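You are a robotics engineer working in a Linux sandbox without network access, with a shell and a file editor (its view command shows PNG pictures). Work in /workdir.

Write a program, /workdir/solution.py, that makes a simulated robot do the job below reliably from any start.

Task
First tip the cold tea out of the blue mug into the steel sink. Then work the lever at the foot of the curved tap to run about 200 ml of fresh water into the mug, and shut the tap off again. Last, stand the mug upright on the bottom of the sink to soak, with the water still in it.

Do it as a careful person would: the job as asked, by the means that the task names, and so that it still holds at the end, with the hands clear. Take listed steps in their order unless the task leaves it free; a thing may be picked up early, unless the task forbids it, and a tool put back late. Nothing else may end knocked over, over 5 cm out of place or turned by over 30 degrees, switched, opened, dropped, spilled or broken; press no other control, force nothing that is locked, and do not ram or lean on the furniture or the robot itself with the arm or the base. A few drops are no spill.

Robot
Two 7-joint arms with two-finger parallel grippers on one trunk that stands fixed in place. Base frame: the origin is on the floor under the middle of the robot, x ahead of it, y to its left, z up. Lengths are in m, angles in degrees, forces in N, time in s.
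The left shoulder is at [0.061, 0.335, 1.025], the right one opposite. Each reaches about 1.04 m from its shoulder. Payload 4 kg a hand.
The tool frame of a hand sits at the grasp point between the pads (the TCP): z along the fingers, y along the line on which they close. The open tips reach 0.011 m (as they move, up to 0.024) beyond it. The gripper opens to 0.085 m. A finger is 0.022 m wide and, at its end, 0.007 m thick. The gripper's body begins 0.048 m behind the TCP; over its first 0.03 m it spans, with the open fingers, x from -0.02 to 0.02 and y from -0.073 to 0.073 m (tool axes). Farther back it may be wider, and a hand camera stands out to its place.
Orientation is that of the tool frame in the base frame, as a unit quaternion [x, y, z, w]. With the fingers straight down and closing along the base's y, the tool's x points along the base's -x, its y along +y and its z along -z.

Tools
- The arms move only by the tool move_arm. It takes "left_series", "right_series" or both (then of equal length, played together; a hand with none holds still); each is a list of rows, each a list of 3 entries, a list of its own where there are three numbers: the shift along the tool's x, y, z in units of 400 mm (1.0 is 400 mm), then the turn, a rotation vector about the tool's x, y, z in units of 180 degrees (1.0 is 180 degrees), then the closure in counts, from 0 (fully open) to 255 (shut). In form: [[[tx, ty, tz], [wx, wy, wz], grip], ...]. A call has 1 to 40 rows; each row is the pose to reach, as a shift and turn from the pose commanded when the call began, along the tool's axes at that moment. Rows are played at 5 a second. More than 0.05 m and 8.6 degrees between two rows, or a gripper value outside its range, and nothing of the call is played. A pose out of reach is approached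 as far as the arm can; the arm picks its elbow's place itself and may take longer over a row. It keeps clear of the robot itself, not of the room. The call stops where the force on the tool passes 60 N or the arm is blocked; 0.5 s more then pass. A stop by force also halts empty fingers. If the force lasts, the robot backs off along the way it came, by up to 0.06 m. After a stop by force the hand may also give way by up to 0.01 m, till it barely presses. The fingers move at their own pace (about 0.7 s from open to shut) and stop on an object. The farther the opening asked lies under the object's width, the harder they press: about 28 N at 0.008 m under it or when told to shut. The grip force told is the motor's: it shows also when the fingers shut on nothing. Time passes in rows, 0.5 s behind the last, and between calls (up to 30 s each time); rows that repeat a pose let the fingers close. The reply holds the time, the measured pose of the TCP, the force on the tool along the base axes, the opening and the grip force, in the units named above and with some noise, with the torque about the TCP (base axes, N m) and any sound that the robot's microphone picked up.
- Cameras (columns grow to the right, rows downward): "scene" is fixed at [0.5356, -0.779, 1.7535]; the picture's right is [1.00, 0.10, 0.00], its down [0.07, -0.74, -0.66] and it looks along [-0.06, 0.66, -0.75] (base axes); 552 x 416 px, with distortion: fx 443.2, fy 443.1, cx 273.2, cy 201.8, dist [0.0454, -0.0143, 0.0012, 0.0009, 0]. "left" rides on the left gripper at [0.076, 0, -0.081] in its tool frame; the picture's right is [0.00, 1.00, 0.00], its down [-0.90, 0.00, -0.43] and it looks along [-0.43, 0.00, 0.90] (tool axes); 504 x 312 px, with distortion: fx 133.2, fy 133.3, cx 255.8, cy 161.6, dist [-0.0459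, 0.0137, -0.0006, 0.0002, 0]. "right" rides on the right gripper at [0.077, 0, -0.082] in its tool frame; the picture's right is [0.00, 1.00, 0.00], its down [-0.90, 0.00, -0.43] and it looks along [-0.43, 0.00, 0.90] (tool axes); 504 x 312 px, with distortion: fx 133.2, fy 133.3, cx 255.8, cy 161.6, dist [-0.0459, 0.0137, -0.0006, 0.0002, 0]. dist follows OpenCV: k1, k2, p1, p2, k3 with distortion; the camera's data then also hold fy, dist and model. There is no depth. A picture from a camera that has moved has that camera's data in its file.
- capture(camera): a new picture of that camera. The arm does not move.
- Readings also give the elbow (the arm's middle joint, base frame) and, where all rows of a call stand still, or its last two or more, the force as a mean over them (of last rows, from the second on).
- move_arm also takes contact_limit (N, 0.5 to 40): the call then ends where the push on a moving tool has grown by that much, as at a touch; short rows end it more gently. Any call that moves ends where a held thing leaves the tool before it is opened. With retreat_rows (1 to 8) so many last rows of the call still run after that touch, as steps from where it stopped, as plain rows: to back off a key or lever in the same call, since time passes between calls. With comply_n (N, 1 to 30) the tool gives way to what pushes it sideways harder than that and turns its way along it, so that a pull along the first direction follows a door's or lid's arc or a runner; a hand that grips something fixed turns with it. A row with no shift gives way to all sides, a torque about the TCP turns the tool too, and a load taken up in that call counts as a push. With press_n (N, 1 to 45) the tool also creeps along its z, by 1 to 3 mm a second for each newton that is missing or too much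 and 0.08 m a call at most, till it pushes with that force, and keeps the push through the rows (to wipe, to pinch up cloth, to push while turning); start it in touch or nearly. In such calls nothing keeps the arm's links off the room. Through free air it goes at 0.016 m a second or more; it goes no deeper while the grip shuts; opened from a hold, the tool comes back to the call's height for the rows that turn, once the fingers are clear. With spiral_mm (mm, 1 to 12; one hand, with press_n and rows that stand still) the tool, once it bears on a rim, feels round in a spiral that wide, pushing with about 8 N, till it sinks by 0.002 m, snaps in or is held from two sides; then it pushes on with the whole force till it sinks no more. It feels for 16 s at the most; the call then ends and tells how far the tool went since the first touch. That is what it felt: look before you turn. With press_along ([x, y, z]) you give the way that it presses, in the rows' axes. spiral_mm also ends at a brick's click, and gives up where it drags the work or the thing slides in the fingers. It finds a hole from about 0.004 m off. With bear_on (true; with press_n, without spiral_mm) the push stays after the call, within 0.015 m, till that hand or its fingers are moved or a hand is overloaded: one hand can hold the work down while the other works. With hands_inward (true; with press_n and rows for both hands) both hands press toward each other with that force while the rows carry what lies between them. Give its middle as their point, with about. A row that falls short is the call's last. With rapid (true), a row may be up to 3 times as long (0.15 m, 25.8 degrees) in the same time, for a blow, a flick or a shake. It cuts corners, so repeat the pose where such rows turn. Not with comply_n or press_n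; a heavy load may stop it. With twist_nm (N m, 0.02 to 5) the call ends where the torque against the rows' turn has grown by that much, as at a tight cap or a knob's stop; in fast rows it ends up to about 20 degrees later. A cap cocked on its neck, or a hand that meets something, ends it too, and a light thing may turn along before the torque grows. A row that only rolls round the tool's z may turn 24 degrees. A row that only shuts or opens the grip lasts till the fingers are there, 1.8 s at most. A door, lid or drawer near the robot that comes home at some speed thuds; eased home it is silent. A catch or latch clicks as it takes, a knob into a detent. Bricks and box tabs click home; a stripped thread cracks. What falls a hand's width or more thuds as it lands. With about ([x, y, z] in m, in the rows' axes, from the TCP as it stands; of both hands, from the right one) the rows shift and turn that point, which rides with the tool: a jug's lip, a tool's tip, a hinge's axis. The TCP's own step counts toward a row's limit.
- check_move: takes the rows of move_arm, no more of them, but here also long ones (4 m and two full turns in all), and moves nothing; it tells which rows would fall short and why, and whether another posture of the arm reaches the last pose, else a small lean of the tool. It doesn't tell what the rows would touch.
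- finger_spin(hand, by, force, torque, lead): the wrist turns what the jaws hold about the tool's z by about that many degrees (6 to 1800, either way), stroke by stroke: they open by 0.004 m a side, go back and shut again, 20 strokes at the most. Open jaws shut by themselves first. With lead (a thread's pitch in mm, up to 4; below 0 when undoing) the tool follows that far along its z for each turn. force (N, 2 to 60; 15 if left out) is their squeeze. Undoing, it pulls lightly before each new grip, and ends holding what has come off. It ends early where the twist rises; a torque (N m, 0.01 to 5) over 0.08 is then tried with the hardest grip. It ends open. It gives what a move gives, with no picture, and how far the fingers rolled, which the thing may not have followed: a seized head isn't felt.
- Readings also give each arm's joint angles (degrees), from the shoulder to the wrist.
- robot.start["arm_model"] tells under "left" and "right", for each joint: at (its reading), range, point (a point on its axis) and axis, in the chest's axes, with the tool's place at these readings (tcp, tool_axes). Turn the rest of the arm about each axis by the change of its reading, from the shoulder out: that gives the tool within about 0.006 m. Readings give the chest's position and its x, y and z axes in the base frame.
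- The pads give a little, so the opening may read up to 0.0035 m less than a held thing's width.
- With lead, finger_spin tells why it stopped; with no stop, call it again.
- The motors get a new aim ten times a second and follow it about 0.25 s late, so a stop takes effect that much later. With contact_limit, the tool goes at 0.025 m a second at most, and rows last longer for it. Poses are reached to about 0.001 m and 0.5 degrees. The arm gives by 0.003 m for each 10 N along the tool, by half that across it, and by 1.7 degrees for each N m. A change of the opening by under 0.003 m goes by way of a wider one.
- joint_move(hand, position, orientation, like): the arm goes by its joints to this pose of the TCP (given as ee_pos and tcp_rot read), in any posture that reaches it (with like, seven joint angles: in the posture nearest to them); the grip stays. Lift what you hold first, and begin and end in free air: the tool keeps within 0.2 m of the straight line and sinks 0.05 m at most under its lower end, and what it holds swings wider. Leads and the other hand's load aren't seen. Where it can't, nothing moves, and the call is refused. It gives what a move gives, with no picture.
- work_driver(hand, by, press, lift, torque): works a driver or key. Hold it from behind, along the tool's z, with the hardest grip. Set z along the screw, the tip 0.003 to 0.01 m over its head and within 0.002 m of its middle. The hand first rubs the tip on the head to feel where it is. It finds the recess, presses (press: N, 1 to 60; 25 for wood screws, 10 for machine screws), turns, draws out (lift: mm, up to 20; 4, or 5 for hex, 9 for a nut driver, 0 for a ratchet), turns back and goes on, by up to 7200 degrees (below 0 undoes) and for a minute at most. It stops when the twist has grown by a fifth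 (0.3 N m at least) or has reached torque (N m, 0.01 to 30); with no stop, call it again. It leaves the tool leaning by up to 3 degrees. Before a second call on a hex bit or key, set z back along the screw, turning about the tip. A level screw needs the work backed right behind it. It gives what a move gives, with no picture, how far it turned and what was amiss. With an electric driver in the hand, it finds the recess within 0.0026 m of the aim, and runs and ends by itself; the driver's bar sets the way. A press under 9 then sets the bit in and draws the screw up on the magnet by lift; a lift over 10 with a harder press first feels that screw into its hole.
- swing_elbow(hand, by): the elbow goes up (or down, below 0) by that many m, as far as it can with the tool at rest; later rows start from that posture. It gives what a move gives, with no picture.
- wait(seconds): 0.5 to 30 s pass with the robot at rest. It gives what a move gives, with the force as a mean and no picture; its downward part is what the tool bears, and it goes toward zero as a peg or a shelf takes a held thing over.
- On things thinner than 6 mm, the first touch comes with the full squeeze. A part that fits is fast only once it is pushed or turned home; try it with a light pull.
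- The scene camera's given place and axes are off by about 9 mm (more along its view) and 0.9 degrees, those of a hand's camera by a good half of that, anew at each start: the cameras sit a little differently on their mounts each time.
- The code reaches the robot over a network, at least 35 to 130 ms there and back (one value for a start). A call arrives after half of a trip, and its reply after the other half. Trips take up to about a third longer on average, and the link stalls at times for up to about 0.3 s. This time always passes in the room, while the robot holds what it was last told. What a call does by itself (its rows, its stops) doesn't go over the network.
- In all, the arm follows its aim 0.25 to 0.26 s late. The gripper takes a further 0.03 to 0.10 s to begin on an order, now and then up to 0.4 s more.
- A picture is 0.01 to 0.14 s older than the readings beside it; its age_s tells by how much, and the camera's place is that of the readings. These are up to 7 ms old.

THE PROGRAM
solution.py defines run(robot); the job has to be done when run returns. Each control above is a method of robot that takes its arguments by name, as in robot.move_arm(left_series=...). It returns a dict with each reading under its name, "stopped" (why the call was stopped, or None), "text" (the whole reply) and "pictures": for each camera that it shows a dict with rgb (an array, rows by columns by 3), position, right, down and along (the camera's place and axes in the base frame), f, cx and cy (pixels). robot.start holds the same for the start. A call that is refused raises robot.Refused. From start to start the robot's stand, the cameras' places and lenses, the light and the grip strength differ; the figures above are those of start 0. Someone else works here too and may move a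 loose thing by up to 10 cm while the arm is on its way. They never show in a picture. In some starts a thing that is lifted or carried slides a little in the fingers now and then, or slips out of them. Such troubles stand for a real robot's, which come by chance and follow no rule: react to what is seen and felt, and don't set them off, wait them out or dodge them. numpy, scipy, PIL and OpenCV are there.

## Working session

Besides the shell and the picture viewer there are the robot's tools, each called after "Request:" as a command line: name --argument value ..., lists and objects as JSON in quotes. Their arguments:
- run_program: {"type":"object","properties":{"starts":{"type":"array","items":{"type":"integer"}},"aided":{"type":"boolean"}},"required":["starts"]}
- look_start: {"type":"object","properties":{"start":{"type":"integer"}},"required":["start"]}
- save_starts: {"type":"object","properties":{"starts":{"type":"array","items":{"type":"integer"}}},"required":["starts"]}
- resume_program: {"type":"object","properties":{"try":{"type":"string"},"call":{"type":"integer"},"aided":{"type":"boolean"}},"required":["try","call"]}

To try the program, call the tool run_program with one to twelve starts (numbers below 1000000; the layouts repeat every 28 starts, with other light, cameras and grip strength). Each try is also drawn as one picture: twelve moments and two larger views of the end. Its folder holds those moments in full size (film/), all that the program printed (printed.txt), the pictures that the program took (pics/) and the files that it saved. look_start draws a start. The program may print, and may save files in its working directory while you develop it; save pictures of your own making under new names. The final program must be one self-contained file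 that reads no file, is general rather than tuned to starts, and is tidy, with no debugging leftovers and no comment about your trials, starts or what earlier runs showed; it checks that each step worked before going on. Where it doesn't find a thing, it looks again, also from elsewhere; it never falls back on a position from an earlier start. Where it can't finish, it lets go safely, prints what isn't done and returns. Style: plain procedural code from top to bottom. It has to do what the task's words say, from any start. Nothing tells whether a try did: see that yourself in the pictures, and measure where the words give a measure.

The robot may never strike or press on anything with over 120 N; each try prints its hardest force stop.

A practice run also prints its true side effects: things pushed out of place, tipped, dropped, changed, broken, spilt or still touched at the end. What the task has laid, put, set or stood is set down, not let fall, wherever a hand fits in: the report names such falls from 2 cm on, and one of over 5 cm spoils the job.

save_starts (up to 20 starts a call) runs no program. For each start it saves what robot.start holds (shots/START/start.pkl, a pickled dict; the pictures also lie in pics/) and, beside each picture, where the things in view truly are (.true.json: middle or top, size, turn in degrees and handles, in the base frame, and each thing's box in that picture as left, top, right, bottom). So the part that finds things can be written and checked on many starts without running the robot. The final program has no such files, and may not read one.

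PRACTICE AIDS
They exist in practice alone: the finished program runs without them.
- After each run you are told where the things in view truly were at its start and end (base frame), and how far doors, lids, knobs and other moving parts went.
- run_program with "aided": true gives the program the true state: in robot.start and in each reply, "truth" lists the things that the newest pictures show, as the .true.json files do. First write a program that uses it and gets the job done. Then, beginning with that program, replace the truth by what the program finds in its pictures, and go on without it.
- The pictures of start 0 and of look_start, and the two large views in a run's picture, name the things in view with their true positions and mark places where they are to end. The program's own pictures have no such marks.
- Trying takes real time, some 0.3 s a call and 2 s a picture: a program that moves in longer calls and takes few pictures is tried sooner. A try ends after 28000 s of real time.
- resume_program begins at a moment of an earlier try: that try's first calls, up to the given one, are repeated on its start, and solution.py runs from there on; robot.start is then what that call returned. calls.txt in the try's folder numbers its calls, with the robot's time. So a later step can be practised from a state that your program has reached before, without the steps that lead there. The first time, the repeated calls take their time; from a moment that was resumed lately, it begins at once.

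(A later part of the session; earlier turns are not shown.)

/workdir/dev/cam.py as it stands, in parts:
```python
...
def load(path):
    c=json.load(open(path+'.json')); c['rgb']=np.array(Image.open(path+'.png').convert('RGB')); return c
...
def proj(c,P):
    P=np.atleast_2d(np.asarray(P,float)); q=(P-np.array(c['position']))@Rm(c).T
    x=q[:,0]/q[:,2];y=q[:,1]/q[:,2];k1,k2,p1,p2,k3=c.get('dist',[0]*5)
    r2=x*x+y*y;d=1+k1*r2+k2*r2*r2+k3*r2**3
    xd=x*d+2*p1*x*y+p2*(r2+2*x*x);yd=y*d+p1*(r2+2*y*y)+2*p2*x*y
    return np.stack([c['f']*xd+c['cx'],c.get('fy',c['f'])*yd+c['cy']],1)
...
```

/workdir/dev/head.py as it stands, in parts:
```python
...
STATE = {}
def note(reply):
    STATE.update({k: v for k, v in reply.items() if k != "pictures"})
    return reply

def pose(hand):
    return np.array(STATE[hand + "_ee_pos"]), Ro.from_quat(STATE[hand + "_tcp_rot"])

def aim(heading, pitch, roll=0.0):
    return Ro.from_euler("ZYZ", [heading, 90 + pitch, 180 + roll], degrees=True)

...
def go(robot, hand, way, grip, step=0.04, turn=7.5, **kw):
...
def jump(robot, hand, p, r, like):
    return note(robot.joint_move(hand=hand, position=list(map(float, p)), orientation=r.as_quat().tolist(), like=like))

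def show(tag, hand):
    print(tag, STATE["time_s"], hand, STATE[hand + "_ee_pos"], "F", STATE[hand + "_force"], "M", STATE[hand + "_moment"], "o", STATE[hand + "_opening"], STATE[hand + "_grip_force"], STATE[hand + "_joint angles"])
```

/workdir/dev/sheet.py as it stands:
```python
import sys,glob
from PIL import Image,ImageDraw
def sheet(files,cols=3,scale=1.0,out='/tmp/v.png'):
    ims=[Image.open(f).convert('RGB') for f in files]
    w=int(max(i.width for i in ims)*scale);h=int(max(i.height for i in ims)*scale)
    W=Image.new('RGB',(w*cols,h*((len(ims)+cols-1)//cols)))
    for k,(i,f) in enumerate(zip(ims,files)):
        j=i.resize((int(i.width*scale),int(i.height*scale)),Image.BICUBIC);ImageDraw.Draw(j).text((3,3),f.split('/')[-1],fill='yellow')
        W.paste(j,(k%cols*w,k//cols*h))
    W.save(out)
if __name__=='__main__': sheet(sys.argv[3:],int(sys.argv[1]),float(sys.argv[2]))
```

View /tmp/v.png

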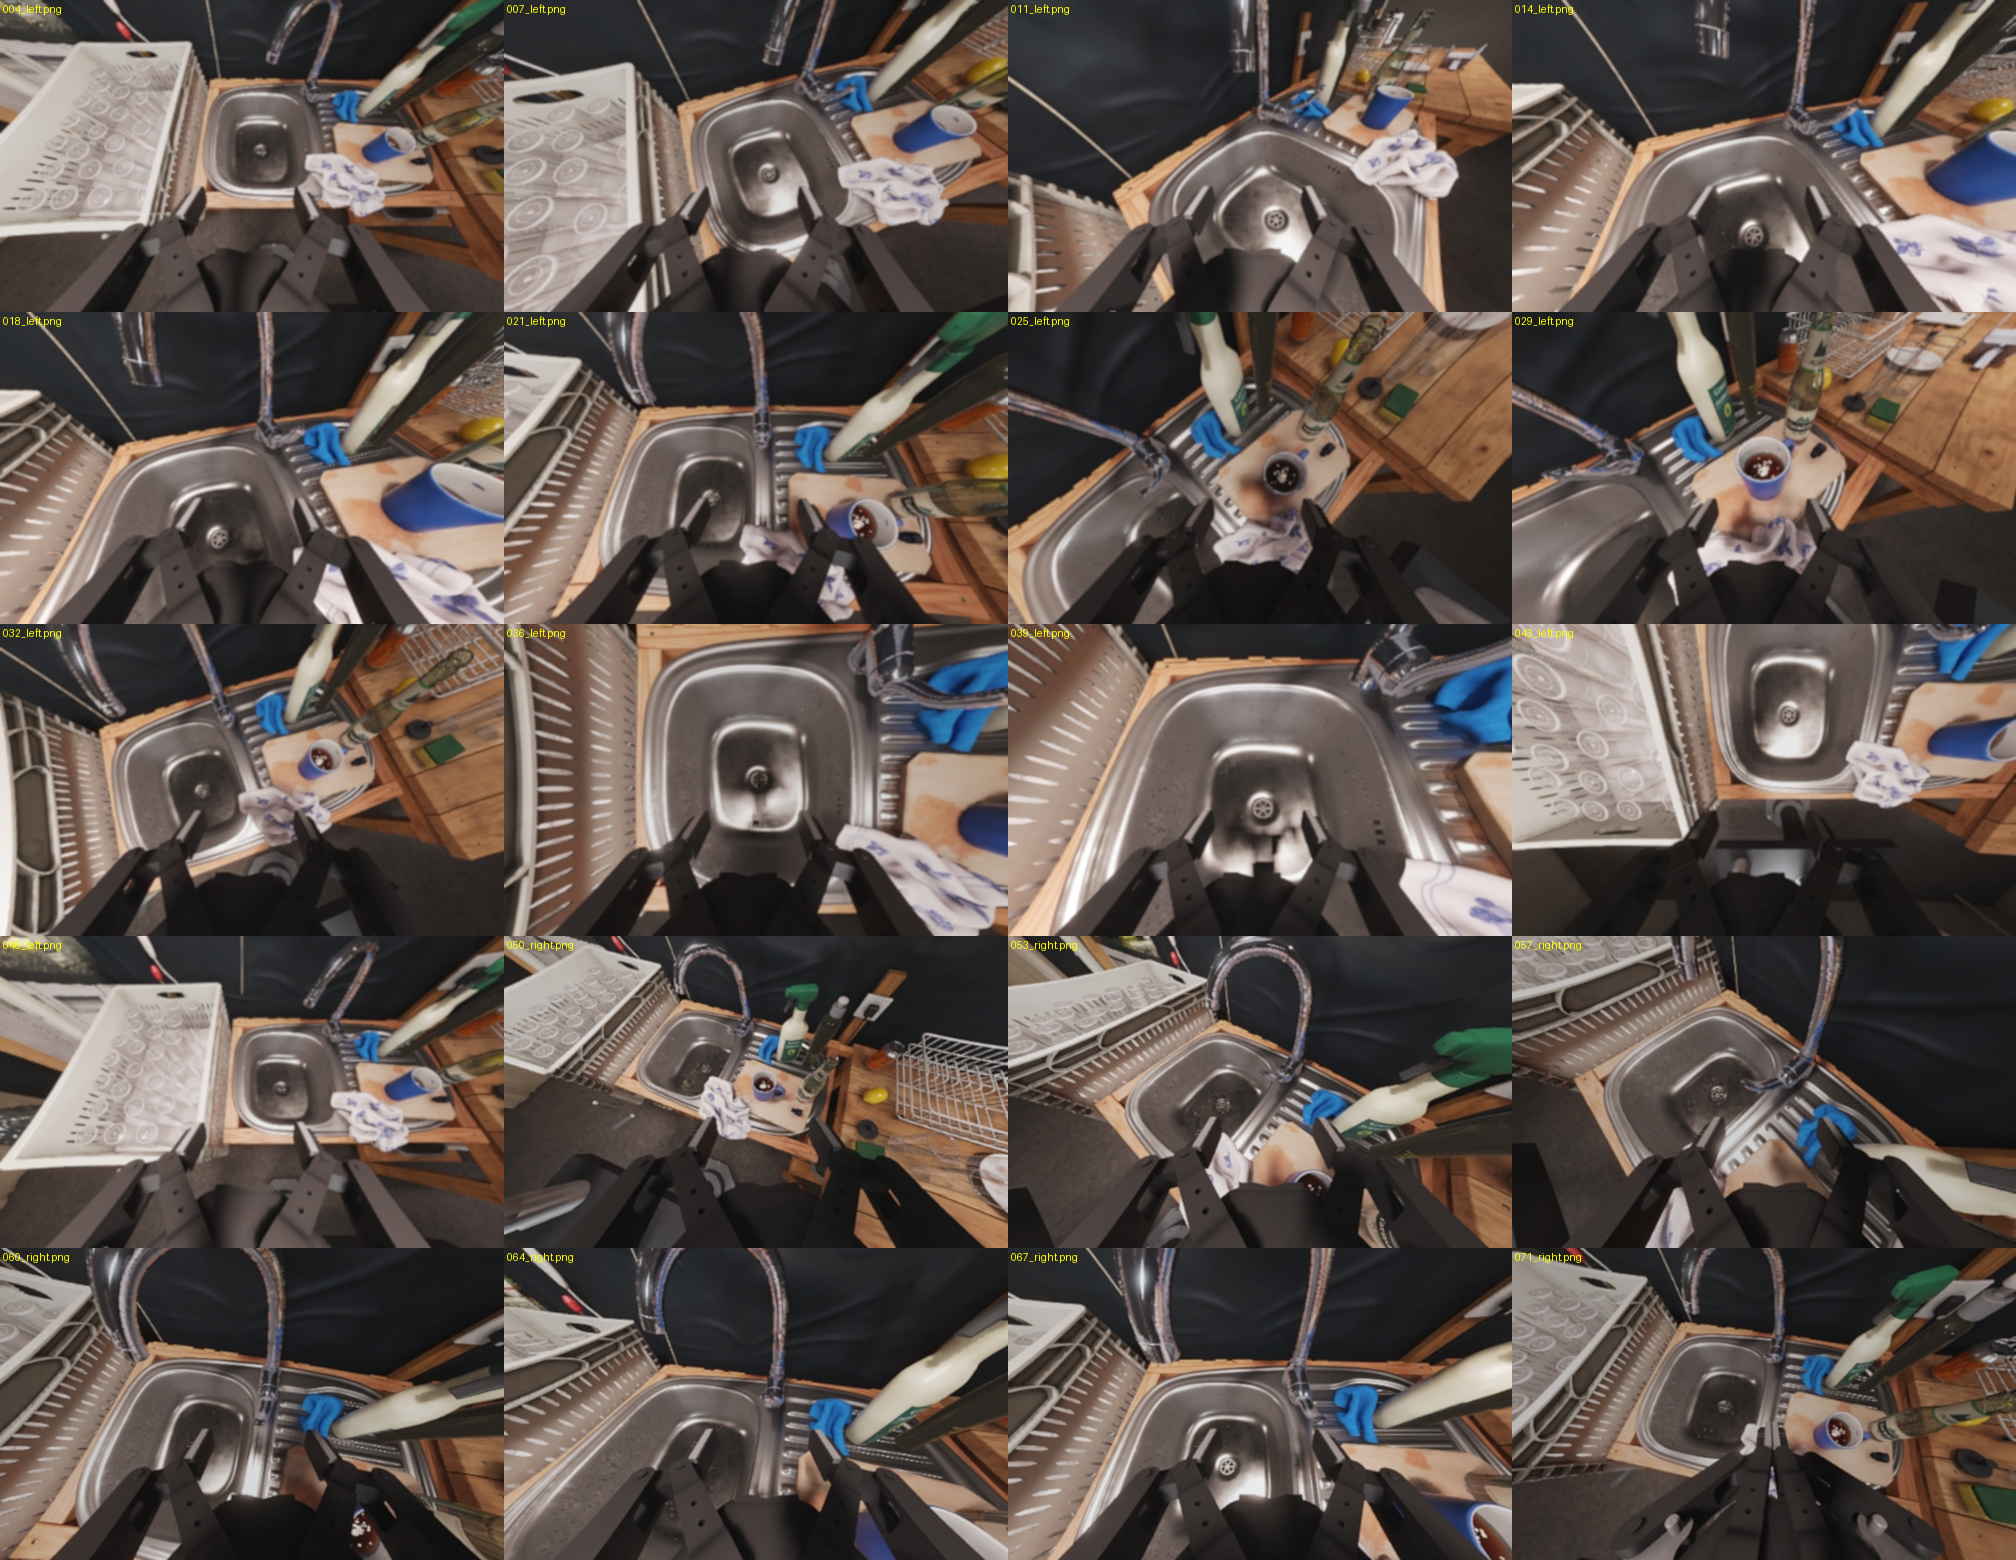

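```bash
cd /workdir; cat >> dev/cam.py <<'E'
def ortho(c,z,x0=.45,x1=1.1,y0=-.55,y1=.45,res=.001,o=(0,0,0)):
    xs=np.arange(x1,x0,-res);ys=np.arange(y1,y0,-res)
    X,Y=np.meshgrid(xs,ys,indexing='ij');P=np.stack([X.ravel(),Y.ravel(),np.full(X.size,z)],1)+o
    uv=proj(c,P).reshape(*X.shape,2).astype('float32')
    return cv2.remap(c['rgb'],uv[...,0],uv[...,1],cv2.INTER_CUBIC)
def grid(im,x1,y1,res,step=.05):
    im=im.copy()
    for x in np.arange(.3,1.3,step):
        r=int(round((x1-x)/res))
        if 0<=r<im.shape[0]: im[r,::4]=(0,255,0); cv2.putText(im,'%.2f'%x,(0,r-2),0,.35,(255,255,0))
    for y in np.arange(-.7,.7,step):
        r=int(round((y1-y)/res))
        if 0<=r<im.shape[1]: im[::4,r]=(0,255,0); cv2.putText(im,'%.2f'%y,(r+1,10),0,.35,(255,255,0))
    return im
E
cat > /tmp/a.py <<'E'
import sys;sys.path.insert(0,'/workdir/dev')
from cam import *
ims=[grid(ortho(load('runs/004_start0/pics/'+n),.885),1.1,.45,.001) for n in ['004_left','036_left','021_left','071_right']]
Image.fromarray(np.vstack([np.hstack(ims[:2]),np.hstack(ims[2:])])).save('/tmp/v.png')
E
python3 /tmp/a.py
```

```text
(no output)
```

View /tmp/v.png

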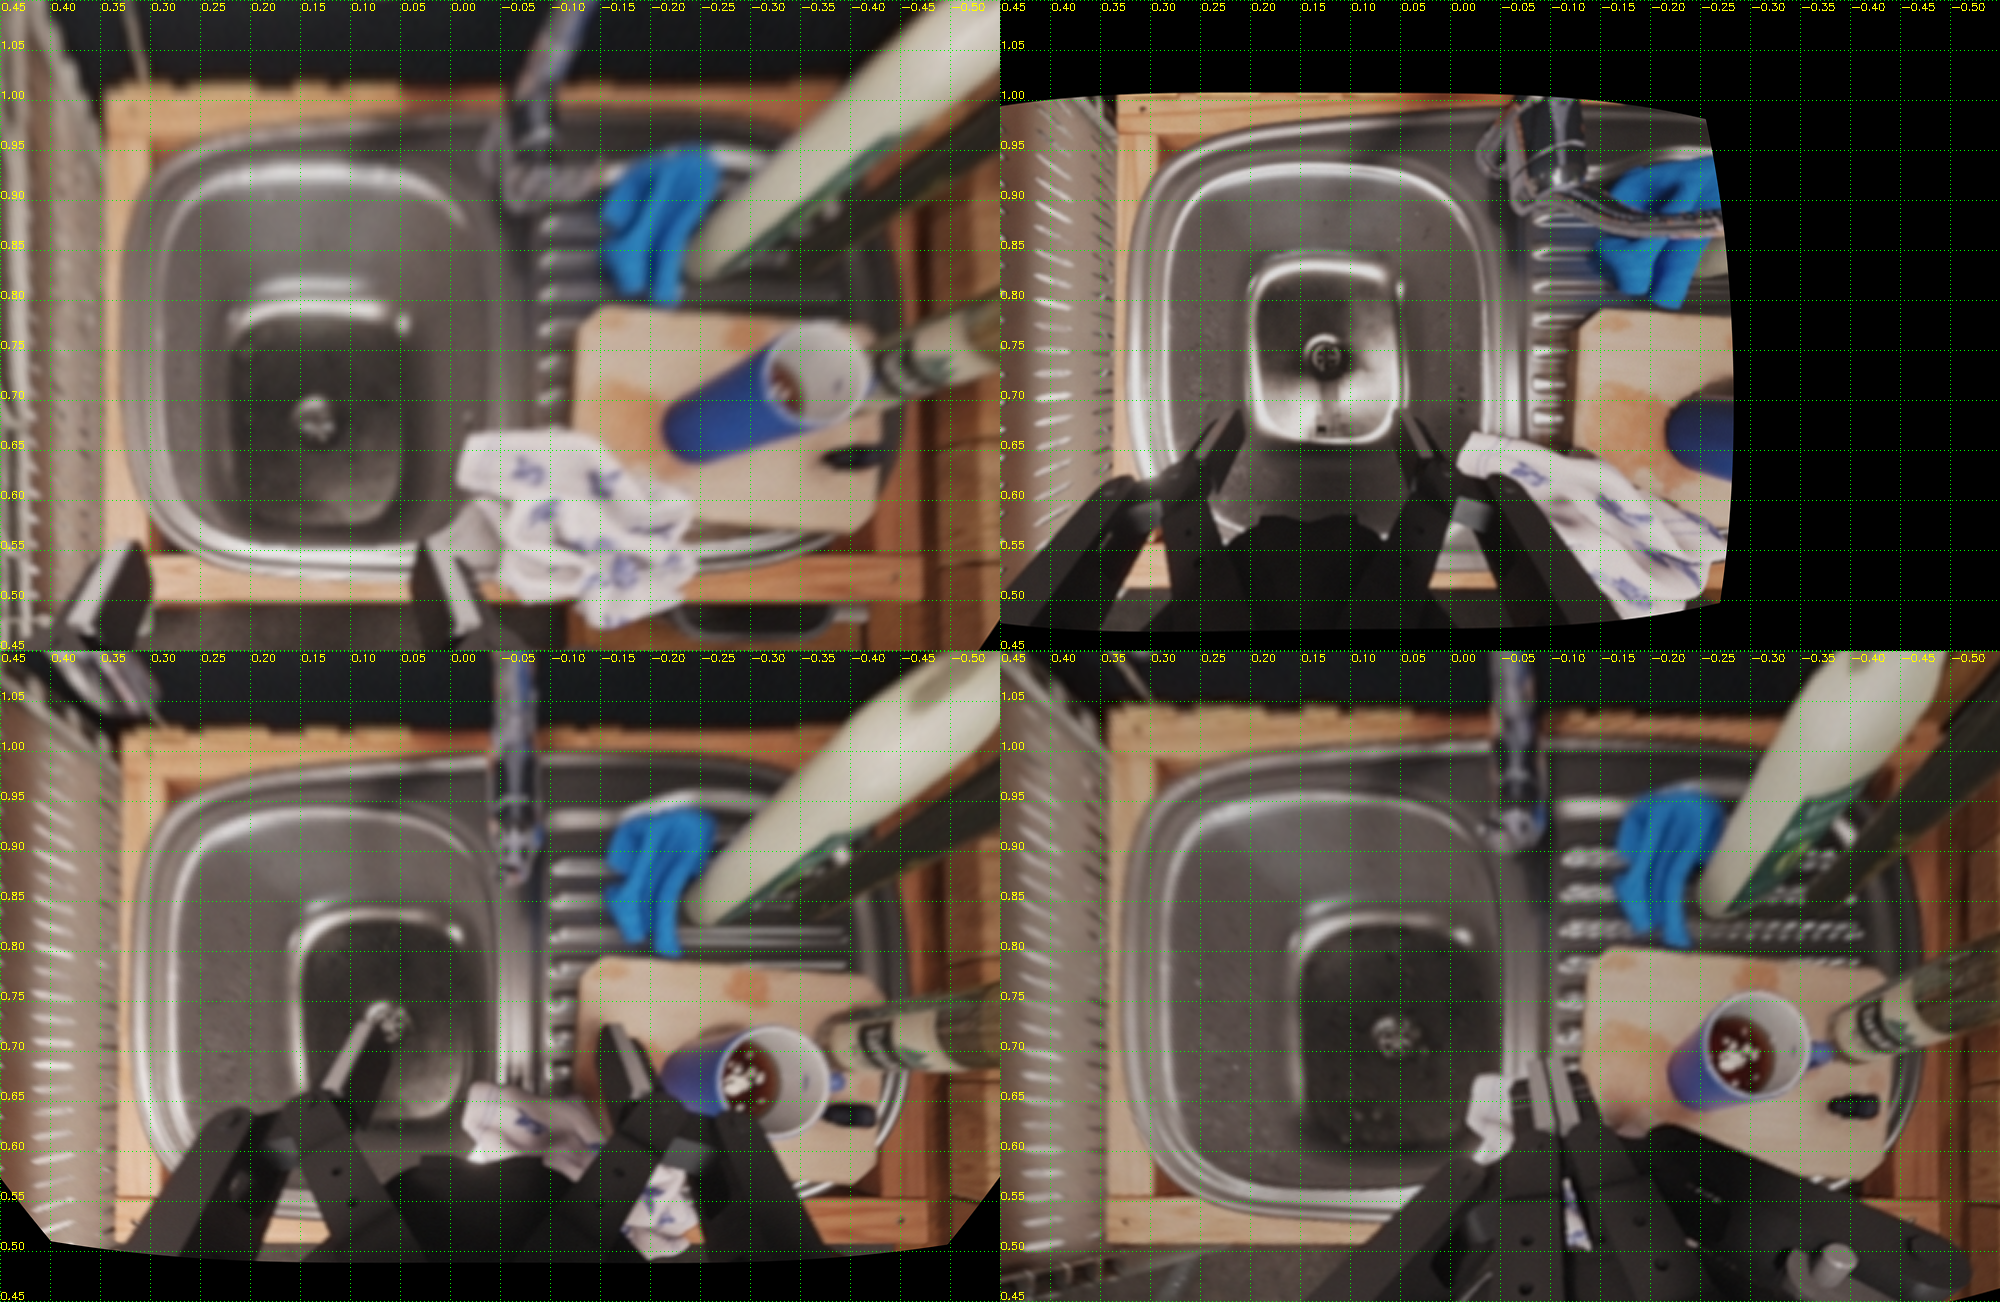

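```bash
cd /workdir; cat > /tmp/a.py <<'E'
import sys;sys.path.insert(0,'/workdir/dev')
from cam import *
from scipy.spatial.transform import Rotation as Ro
fs=['runs/004_start0/pics/036_left','runs/004_start0/pics/025_left','runs/004_start0/pics/060_right']+[f'shots/{s}/pics/000_{h}' for s,h in [(1,'left'),(2,'left'),(3,'right'),(4,'right'),(5,'right'),(7,'left')]]
W=Image.new('RGB',(660*3,450*3))
for i,f in enumerate(fs):
    c=load(f);W.paste(Image.fromarray((255*(c['rgb']/255)**.6).astype('uint8')).crop((146,162,366,312)).resize((660,450),Image.BICUBIC),(i%3*660,i//3*450))
W.save('/tmp/v.png')
for s in range(0,30,3):
    st=pickle.load(open(f'shots/{s}/start.pkl','rb'))
    for h in ('left','right'):
        c=st['pictures'][h];R=Ro.from_quat(st[h+'_tcp_rot'])
        print(s,h,R.inv().apply(np.array(c['position'])-st[h+'_ee_pos']).round(4),R.inv().apply(c['along']).round(3),c['f'],c['cx'],c['cy'],c['dist'])
E
python3 /tmp/a.py
```

```text
0 left [ 0.077   0.0004 -0.081 ] [-0.43  -0.     0.903] 133.2 255.8 161.6 [-0.0459  0.0137 -0.0006  0.0002  0.    ]
0 right [ 0.0773 -0.0001 -0.0819] [-0.43   0.     0.903] 133.2 255.8 161.6 [-0.0459  0.0137 -0.0006  0.0002  0.    ]
3 left [ 0.0767 -0.0006 -0.0817] [-0.43  -0.001  0.903] 133.2 255.8 161.6 [-0.0459  0.0137 -0.0006  0.0002  0.    ]
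3 right [ 0.0766 -0.0001 -0.0823] [-0.43  -0.001  0.903] 133.2 255.8 161.6 [-0.0459  0.0137 -0.0006  0.0002  0.    ]
6 left [ 0.0769  0.0003 -0.0817] [-0.43   0.001  0.903] 133.2 255.8 161.6 [-0.0459  0.0137 -0.0006  0.0002  0.    ]
6 right [ 0.0769  0.0003 -0.0819] [-0.43   0.001  0.903] 133.2 255.8 161.6 [-0.0459  0.0137 -0.0006  0.0002  0.    ]
9 left [ 0.0767  0.0005 -0.082 ] [-0.43   0.     0.903] 133.2 255.8 161.6 [-0.0459  0.0137 -0.0006  0.0002  0.    ]
9 right [ 0.0769  0.0006 -0.0821] [-0.43  -0.     0.903] 133.2 255.8 161.6 [-0.0459  0.0137 -0.0006  0.0002  0.    ]
12 left [ 0.0762 -0.0002 -0.0818] [-0.429  0.     0.903] 133.2 255.8 161.6 [-0.0459  0.0137 -0.0006  0.0002  0.    ]
12 right [ 0.0767 -0.0001 -0.0822] [-0.43   0.     0.903] 133.2 255.8 161.6 [-0.0459  0.0137 -0.0006  0.0002  0.    ]
15 left [ 0.0766 -0.0006 -0.0821] [-0.429  0.     0.903] 133.2 255.8 161.6 [-0.0459  0.0137 -0.0006  0.0002  0.    ]
15 right [ 0.0764 -0.0001 -0.0821] [-0.43   0.     0.903] 133.2 255.8 161.6 [-0.0459  0.0137 -0.0006  0.0002  0.    ]
18 left [ 0.0764 -0.0003 -0.0821] [-0.431 -0.     0.902] 133.2 255.8 161.6 [-0.0459  0.0137 -0.0006  0.0002  0.    ]
18 right [ 0.0765 -0.0004 -0.0822] [-0.431 -0.     0.902] 133.2 255.8 161.6 [-0.0459  0.0137 -0.0006  0.0002  0.    ]
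21 left [ 0.077  -0.0003 -0.0821] [-0.43   0.001  0.903] 133.2 255.8 161.6 [-0.0459  0.0137 -0.0006  0.0002  0.    ]
21 right [ 0.0765 -0.0001 -0.0822] [-0.43   0.001  0.903] 133.2 255.8 161.6 [-0.0459  0.0137 -0.0006  0.0002  0.    ]
24 left [ 0.0774  0.0007 -0.0822] [-0.43   0.001  0.903] 133.2 255.8 161.6 [-0.0459  0.0137 -0.0006  0.0002  0.    ]
24 right [ 0.0774 -0.0001 -0.0822] [-0.43   0.     0.903] 133.2 255.8 161.6 [-0.0459  0.0137 -0.0006  0.0002  0.    ]
27 left [ 0.0776 -0.0001 -0.0819] [-0.431  0.     0.902] 133.2 255.8 161.6 [-0.0459  0.0137 -0.0006  0.0002  0.    ]
27 right [ 0.0768 -0.0002 -0.0819] [-0.431  0.     0.902] 133.2 255.8 161.6 [-0.0459  0.0137 -0.0006  0.0002  0.    ]
```

View /tmp/v.png

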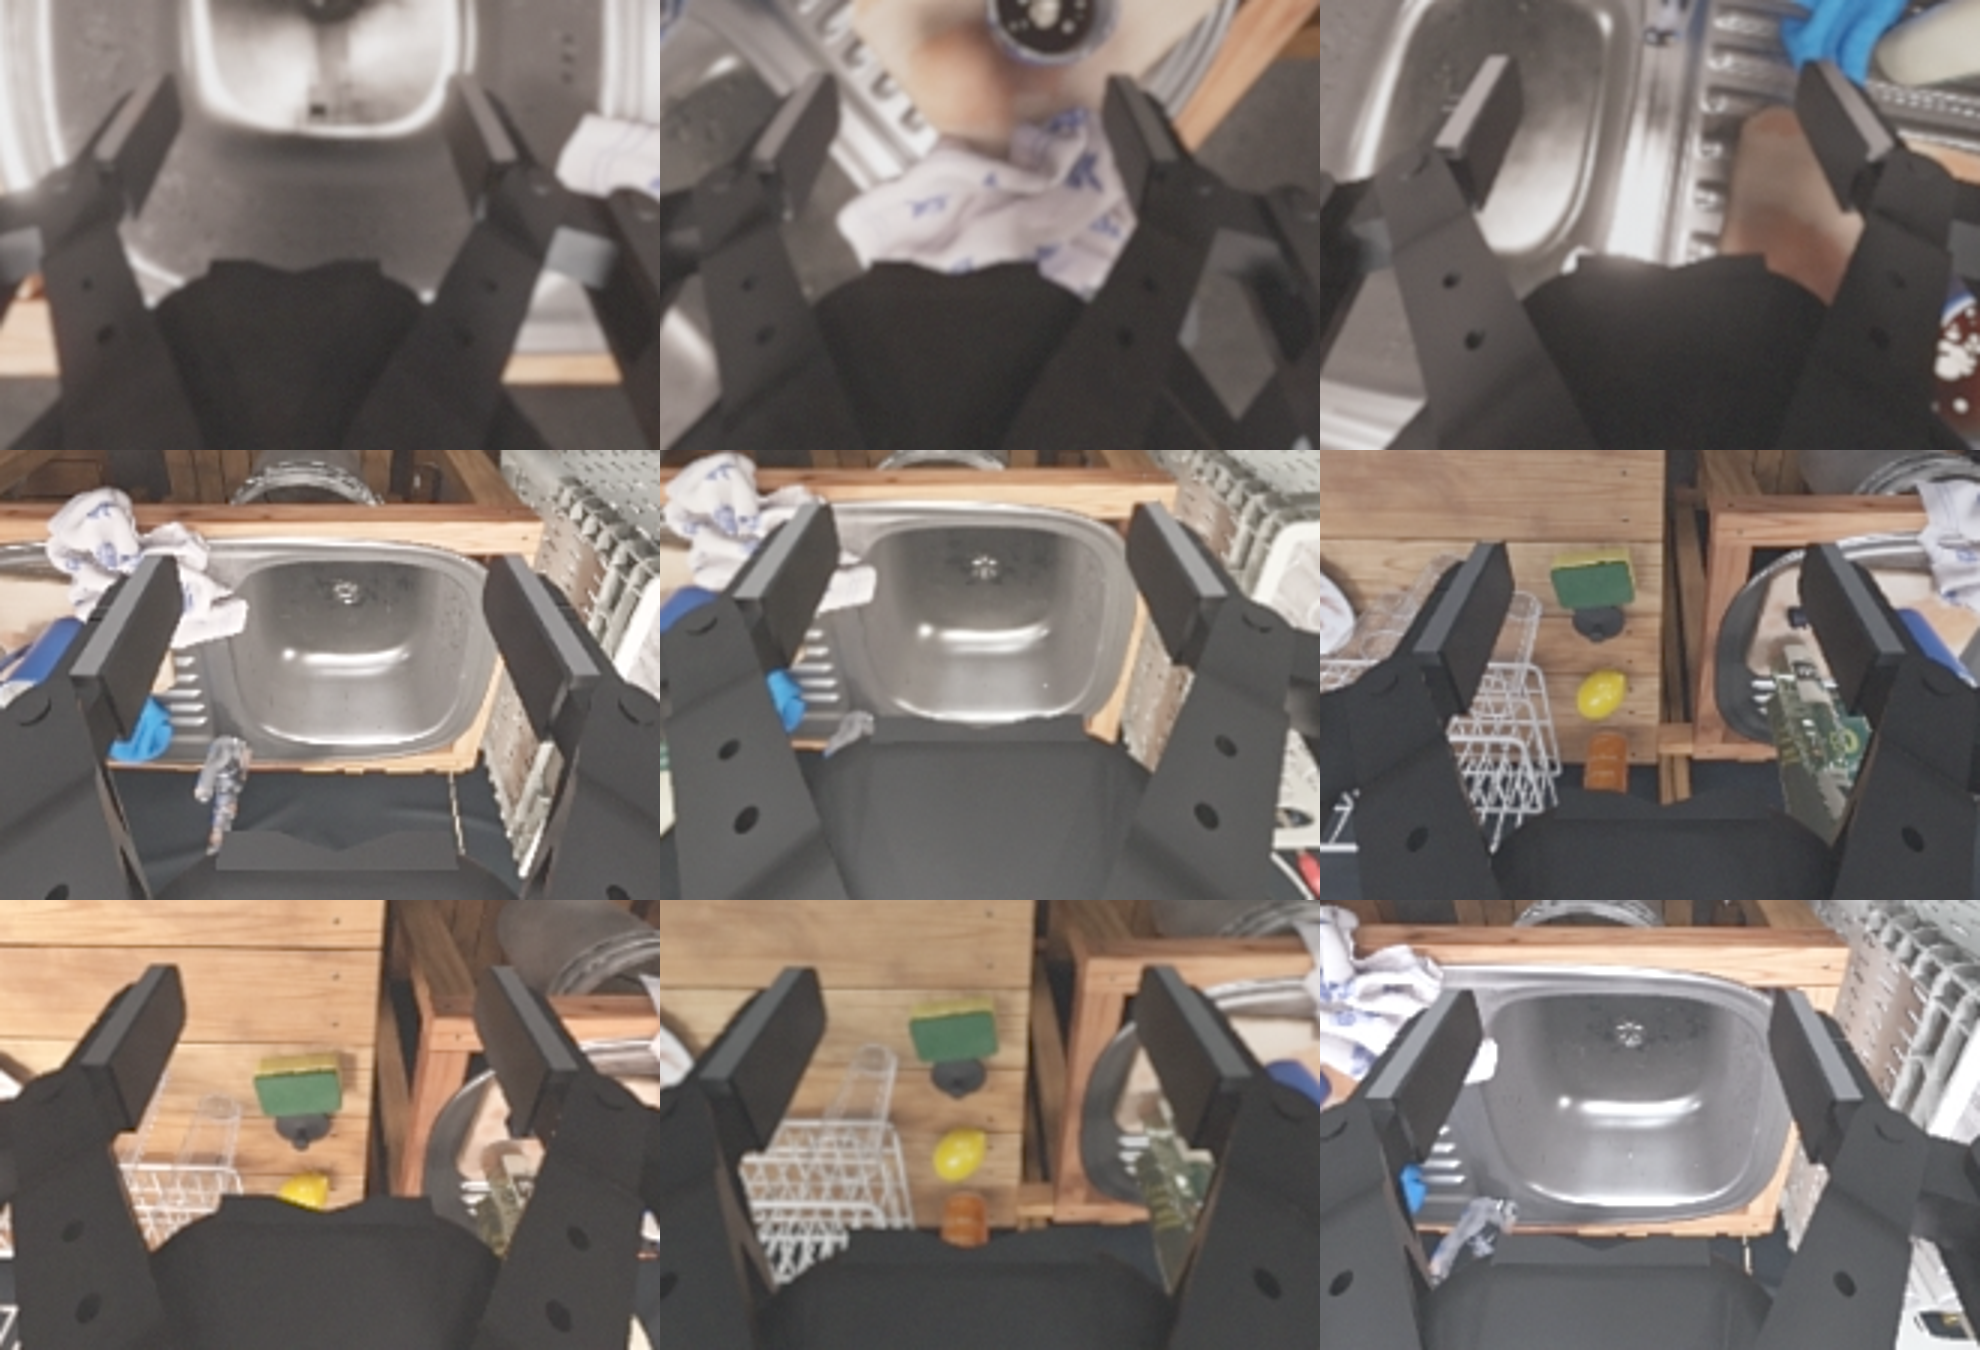

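```bash
cd /workdir; cat dev/head.py > solution.py; cat >> solution.py <<'E'

def snap(robot, cam):
    return note(robot.capture(camera=cam))

def weigh(robot, s):
    return -note(robot.wait(seconds=s))["left_mean force"][2]

def run(robot):
    note(robot.start)
    o = np.array([t for t in robot.start["truth"] if t["name"] == "sink bowl"][0]["top"]) - [.755, .12, .731]
    V = lambda *a: np.array(a) + o
    jump(robot, "left", [.5, .15, 1.18], aim(0, 45), [10, -10, 0, 110, 0, 30, 0])
    snap(robot, "left")
    G = aim(-45, 36); z = G.apply([0, 0, 1]); g = V(.67, -.249, .972)
    go(robot, "left", [(g - .12 * z + [0, 0, .03], G), (g - .07 * z, G)], 0); show("pre", "left"); snap(robot, "left")
    go(robot, "left", [(g, G)], 0, step=.015); show("at", "left"); snap(robot, "left")
    go(robot, "left", [(g, G)], 255); show("shut", "left"); snap(robot, "left")
    go(robot, "left", [(g + [0, 0, .06], G)], 255, step=.01); show("lift", "left"); print("w", weigh(robot, 4)); snap(robot, "left")
    go(robot, "left", [(V(.67, .05, 1.035), aim(-25, 36)), (V(.76, .10, .96), aim(-15, 36))], 255, step=.02, turn=4); show("over", "left")
    for r, p in [(-50, 30), (-75, 26), (-100, 22), (-150, 22)]:
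        go(robot, "left", [(V(.76, .10, .96), aim(-15, p, r))], 255, turn=4); show("pour", "left"); snap(robot, "scene"); snap(robot, "left"); print("w", weigh(robot, 1))
    go(robot, "left", [(V(.76, .10, .96), aim(-15, 25, -75)), (V(.76, .10, .96), aim(-15, 30))], 255); show("back", "left"); snap(robot, "left")
    go(robot, "left", [(V(.76, .10, .93), aim(-15, 22)), (V(.838, .102, .93), aim(-15, 22))], 255, step=.02); show("under", "left"); snap(robot, "left"); snap(robot, "scene")
    jump(robot, "right", [.5, -.3, 1.25], aim(20, 45), [10, -10, 0, 110, 0, 30, 0])
    snap(robot, "right")
    L = aim(0, 40); h = V(.803, -.066, 1.015); piv = V(.901, -.071, .931)
    go(robot, "right", [(h - .12 * L.apply([0, 0, 1]), L), (h - .06 * L.apply([0, 0, 1]), L)], 120); show("prelever", "right"); snap(robot, "right")
    go(robot, "right", [(h, L)], 120, contact_limit=6); show("lever", "right"); snap(robot, "right")
    go(robot, "right", [(h, L)], 255); show("grip", "right"); snap(robot, "right"); snap(robot, "scene")
    w0 = weigh(robot, 6); print("tare", w0)
    h, L = pose("right")
    def at(a):
        T = Ro.from_rotvec([0, -np.radians(a), 0]); return piv + T.apply(h - piv), T * L
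    for a in (3, 6, 9, 12, 15):
        go(robot, "right", [at(a)], 255); show("open %d" % a, "right")
        r = snap(robot, "left"); print([t["now"] for t in r["truth"] if "lever" in t["name"]], [t for t in r["truth"] if t["name"] == "mug"])
        for i in range(3):
            w = weigh(robot, .5) - w0; print(STATE["time_s"], round(w, 2))
            if w > 1.5: break
        if w > 1.5: break
    go(robot, "right", [at(-.5)], 255); show("closed", "right")
    r = snap(robot, "left"); print([t["now"] for t in r["truth"] if "lever" in t["name"]])
    go(robot, "right", [at(-.5)], 120); go(robot, "right", [(h - .12 * L.apply([0, 0, 1]), L)], 120)
    print("water", weigh(robot, 8) - w0)
    go(robot, "left", [(V(.825, .11, .92), aim(-10, 36)), (V(.825, .11, .825), aim(-10, 36))], 255, step=.02, turn=4); show("low", "left")
    r = go(robot, "left", [(V(.825, .11, .79), aim(-10, 36))], 255, step=.003, contact_limit=4); show("down", "left"); print("w", weigh(robot, 1))
    p, R = pose("left"); go(robot, "left", [(p, R)], 0); show("open", "left"); snap(robot, "left")
    go(robot, "left", [(p - .1 * R.apply([0, 0, 1]), R), (p + [-.15, 0, .2], R)], 0, step=.02); snap(robot, "left"); snap(robot, "scene")
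E
```

```text
(no output)
```

Request:
run_program --starts '[2]' --aided true

```text
start 2: the program ran to its end; ended at 113 s after 70 calls; force stops 0; side effects: none; picture: runs/005_start2/film.png
truly, at the start (base frame, m): mug middle [0.67, -0.218, 0.946], turned -90.0 degrees; sink bowl top [0.755, 0.17, 0.731], turned -90.0 degrees; sponge middle [0.585, -0.6, 0.896]; used plastic cup middle [0.585, -0.785, 0.944], turned -90.0 degrees; used plastic cup middle [0.65, -0.705, 0.944], turned -90.0 degrees; sink plug middle [0.67, -0.6, 0.898], turned -90.0 degrees; bottle stopper middle [0.638, -0.335, 0.911], turned -92.0 degrees
truly, at the end (base frame, m): mug middle [0.837, 0.145, 0.778], turned -55.0 degrees; sink bowl top [0.755, 0.17, 0.731], turned -90.0 degrees; tap lever middle [0.866, -0.02, 0.95], turned to 0.7 degrees (shut 0.0, open 28.0); tap spout middle [0.916, 0.048, 1.117], turned to 0.0 degrees (shut 0.0, open 85.0); spray trigger middle [0.845, -0.206, 1.127], turned to -0.0 degrees (shut 0.0, open 22.0); printed tea towel middle [0.562, -0.088, 0.901]; microfibre cloth middle [0.876, -0.161, 0.905]; chopping board middle [0.681, -0.233, 0.891], turned -95.0 degrees; spray bottle middle [0.86, -0.234, 1.024], turned -62.0 degrees; plastic cup middle [0.634, 0.475, 0.901], turned -42.0 degrees; plastic cup middle [0.754, 0.478, 0.901], turned 5.0 degrees; beer bottle middle [0.708, -0.343, 1.011], turned -65.0 degrees; soap bottle cap middle [0.853, -0.327, 1.143], turned -67.0 degrees; washing-up liquid bottle middle [0.853, -0.327, 1.013], turned -67.0 degrees; plastic cup middle [0.852, 0.482, 0.901], turned 52.0 degrees; bottle stopper middle [0.638, -0.335, 0.911], turned -94.0 degrees
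truly, parts that move: tap spout turns from 0 (shut) to 85 (open) degrees: 0 at the start, 0 to 0 on the way, 0 at the end; spray trigger turns from 0 (shut) to 22 (open) degrees: -0 at the start, -0 to -0 on the way, -0 at the end; tap lever turns from 0 (shut) to 28 (open) degrees: 0 at the start, 0 to 9.5 on the way, 0.7 at the end
 M [0.07, 0.09, 0.02] o 0.0783 41.3 [-28.1, 83.5, -96.9, 106.3, 148.1, 69.5, -164.6]
under 52.7 left [0.8381, 0.1504, 0.9264] F [-0.4, -0.4, -2.6] M [0.01, 0.02, -0.03] o 0.0783 41.2 [-20.9, 70.4, -63.7, 91.5, 153.5, 41.9, -104.3]
prelever 65.3 right [0.7549, -0.0164, 1.0522] F [0.3, 0.2, -0.6] M [0.05, -0.03, 0.0] o 0.0453 0.1 [43.6, 38.3, 17.4, 72.0, 29.4, 31.0, -53.8]
lever 68.6 right [0.8041, -0.0156, 1.0156] F [-0.4, 0.0, 0.6] M [0.0, 0.02, 0.02] o 0.0453 0.0 [38.9, 45.8, 15.3, 64.3, 27.5, 29.9, -51.2]
grip 70.0 right [0.8026, -0.0157, 1.0134] F [0.8, 2.0, 0.1] M [-0.78, -0.01, -0.57] o 0.0234 41.1 [40.6, 46.5, 17.3, 63.9, 28.3, 31.1, -52.9]
tare 3.07
open 3 77.7 right [0.7989, -0.0154, 1.0091] F [0.1, 2.3, -0.3] M [-0.79, -0.06, -0.55] o 0.0232 41.8 [44.4, 46.5, 22.6, 68.2, 30.6, 26.1, -58.3]
[2.7] [{'name': 'mug', 'centre': [0.855, 0.133, 0.906], 'size': [0.116, 0.078, 0.095], 'yaw': -61.0, 'tilt': 14, 'foot_top_z': [0.844, 0.969], 'handles': [[0.879, 0.087, 0.924]]}]
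78.9 0.11
80.0 0.13
81.1 0.39
open 6 81.9 right [0.7944, -0.0153, 1.0031] F [1.4, 2.0, -0.8] M [-1.0, -0.04, -0.84] o 0.0232 42.0 [49.9, 47.5, 30.9, 73.5, 33.0, 19.2, -65.6]
[6.0] [{'name': 'mug', 'centre': [0.855, 0.133, 0.906], 'size': [0.116, 0.078, 0.095], 'yaw': -61.0, 'tilt': 14, 'foot_top_z': [0.844, 0.969], 'handles': [[0.879, 0.087, 0.924]]}]
83.2 0.4
84.3 0.48
85.4 0.77
open 9 86.2 right [0.7905, -0.0154, 0.9969] F [-0.7, 2.7, 0.4] M [-0.71, -0.06, -0.76] o 0.0232 41.5 [55.0, 49.4, 38.8, 77.4, 33.9, 13.5, -71.0]
[9.3] [{'name': 'mug', 'centre': [0.855, 0.133, 0.906], 'size': [0.116, 0.078, 0.095], 'yaw': -61.0, 'tilt': 14, 'foot_top_z': [0.844, 0.969], 'handles': [[0.879, 0.087, 0.924]]}]
87.4 1.43
88.5 1.81
closed 89.5 right [0.8013, -0.0154, 1.0132] F [-3.8, 3.9, 1.0] M [-1.17, 0.09, -1.04] o 0.0226 41.7 [39.9, 46.8, 15.5, 62.2, 29.1, 33.8, -52.5]
[0.8]
water 1.7500000000000004
low 104.3 left [0.8247, 0.161, 0.8265] F [-0.3, -0.5, -5.9] M [0.02, -0.03, -0.01] o 0.0791 41.3 [-14.5, 70.8, -54.8, 86.9, 135.4, 40.7, -98.7]
STOPPED stopped in row 10 (left hand): the force on the tool changed by as much as was asked; the commanded pose now lies on the row's line, as far along as the tool got
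down 107.0 left [0.8246, 0.1603, 0.804] F [-0.2, 1.3, -2.8] M [0.02, -0.04, -0.02] o 0.0784 41.2 [-14.4, 73.5, -54.7, 86.6, 138.9, 41.6, -100.5]
w 3.23
open 109.7 left [0.8248, 0.1602, 0.8044] F [0.6, 0.7, -0.4] M [0.01, 0.02, 0.04] o 0.0852 0.0 [-14.2, 73.2, -54.5, 86.2, 137.6, 41.1, -99.7]
```

```bash
cd /workdir; head -22 runs/005_start2/printed.txt | cut -c1-200;  python3 dev/sheet.py 5 .78 $(ls runs/005_start2/pics/*.png | grep -v 000_)
```

```text
pre 14.3 left [0.6319, -0.1603, 1.0167] F [0.2, -0.3, 0.1] M [-0.04, -0.02, 0.03] o 0.0851 0.0 [16.9, 40.3, -36.2, 87.7, 85.8, 13.6, -67.8]
at 16.0 left [0.6701, -0.1988, 0.9725] F [-0.7, -0.1, 1.0] M [0.04, 0.0, 0.03] o 0.0851 0.0 [20.9, 49.6, -34.9, 77.7, 84.8, 15.2, -63.4]
shut 17.5 left [0.6697, -0.1988, 0.972] F [-2.7, 0.7, 1.7] M [0.06, -0.02, -0.06] o 0.0787 41.7 [21.0, 49.6, -34.9, 77.7, 84.7, 15.2, -63.3]
lift 20.4 left [0.6699, -0.1996, 1.0306] F [0.7, 0.7, -5.3] M [0.04, -0.03, -0.04] o 0.0787 41.8 [16.9, 48.4, -45.3, 73.3, 71.6, 23.5, -46.0]
w 4.86
over 30.1 left [0.7602, 0.15, 0.9603] F [0.2, 0.5, -5.1] M [0.04, 0.0, -0.01] o 0.0787 41.0 [-9.9, 42.8, -38.1, 97.3, 120.9, 21.0, -104.5]
pour 34.1 left [0.7607, 0.1485, 0.9604] F [0.5, 0.7, -5.2] M [0.12, 0.03, 0.01] o 0.0787 41.7 [-21.5, 56.2, -62.6, 101.8, 134.4, 41.8, -151.5]
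w 5.07
pour 37.9 left [0.7604, 0.1506, 0.9597] F [-0.5, 1.0, -4.7] M [0.1, 0.1, -0.01] o 0.0787 41.4 [-26.6, 70.7, -79.3, 104.5, 141.8, 56.0, -165.8]
w 4.04
STOPPED stopped in row 7 (left hand): the arm was blocked (upper arm on something outside); the commanded pose is now the measured one
pour 42.6 left [0.7623, 0.1585, 0.9812] F [0.3, 0.4, -2.7] M [0.07, 0.04, 0.03] o 0.0787 41.0 [-28.0, 80.6, -91.0, 106.2, 147.3, 65.7, -174.7]
w 3.03
STOPPED stopped in row 3 (left hand): the arm was blocked (upper arm on something outside); the commanded pose is now the measured one
pour 45.6 left [0.7643, 0.1636, 0.9967] F [0.3, 1.3, -6.0] M [0.02, -0.14, -0.06] o 0.0783 41.5 [-27.8, 83.4, -95.5, 106.5, 148.9, 69.3, -175.7]
w 3.05
STOPPED stopped in row 3 (left hand): the arm was blocked (upper arm on something outside); the commanded pose is now the measured one
back 48.6 left [0.7642, 0.1656, 1.0042] F [0.6, 0.0, -3.8] M [0.07, 0.09, 0.02] o 0.0783 41.3 [-28.1, 83.5, -96.9, 106.3, 148.1, 69.5, -164.6]
under 52.7 left [0.8381, 0.1504, 0.9264] F [-0.4, -0.4, -2.6] M [0.01, 0.02, -0.03] o 0.0783 41.2 [-20.9, 70.4, -63.7, 91.5, 153.5, 41.9, -104.3]
prelever 65.3 right [0.7549, -0.0164, 1.0522] F [0.3, 0.2, -0.6] M [0.05, -0.03, 0.0] o 0.0453 0.1 [43.6, 38.3, 17.4, 72.0, 29.4, 31.0, -53.8]
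lever 68.6 right [0.8041, -0.0156, 1.0156] F [-0.4, 0.0, 0.6] M [0.0, 0.02, 0.02] o 0.0453 0.0 [38.9, 45.8, 15.3, 64.3, 27.5, 29.9, -51.2]
grip 70.0 right [0.8026, -0.0157, 1.0134] F [0.8, 2.0, 0.1] M [-0.78, -0.01, -0.57] o 0.0234 41.1 [40.6, 46.5, 17.3, 63.9, 28.3, 31.1, -52.9]
```

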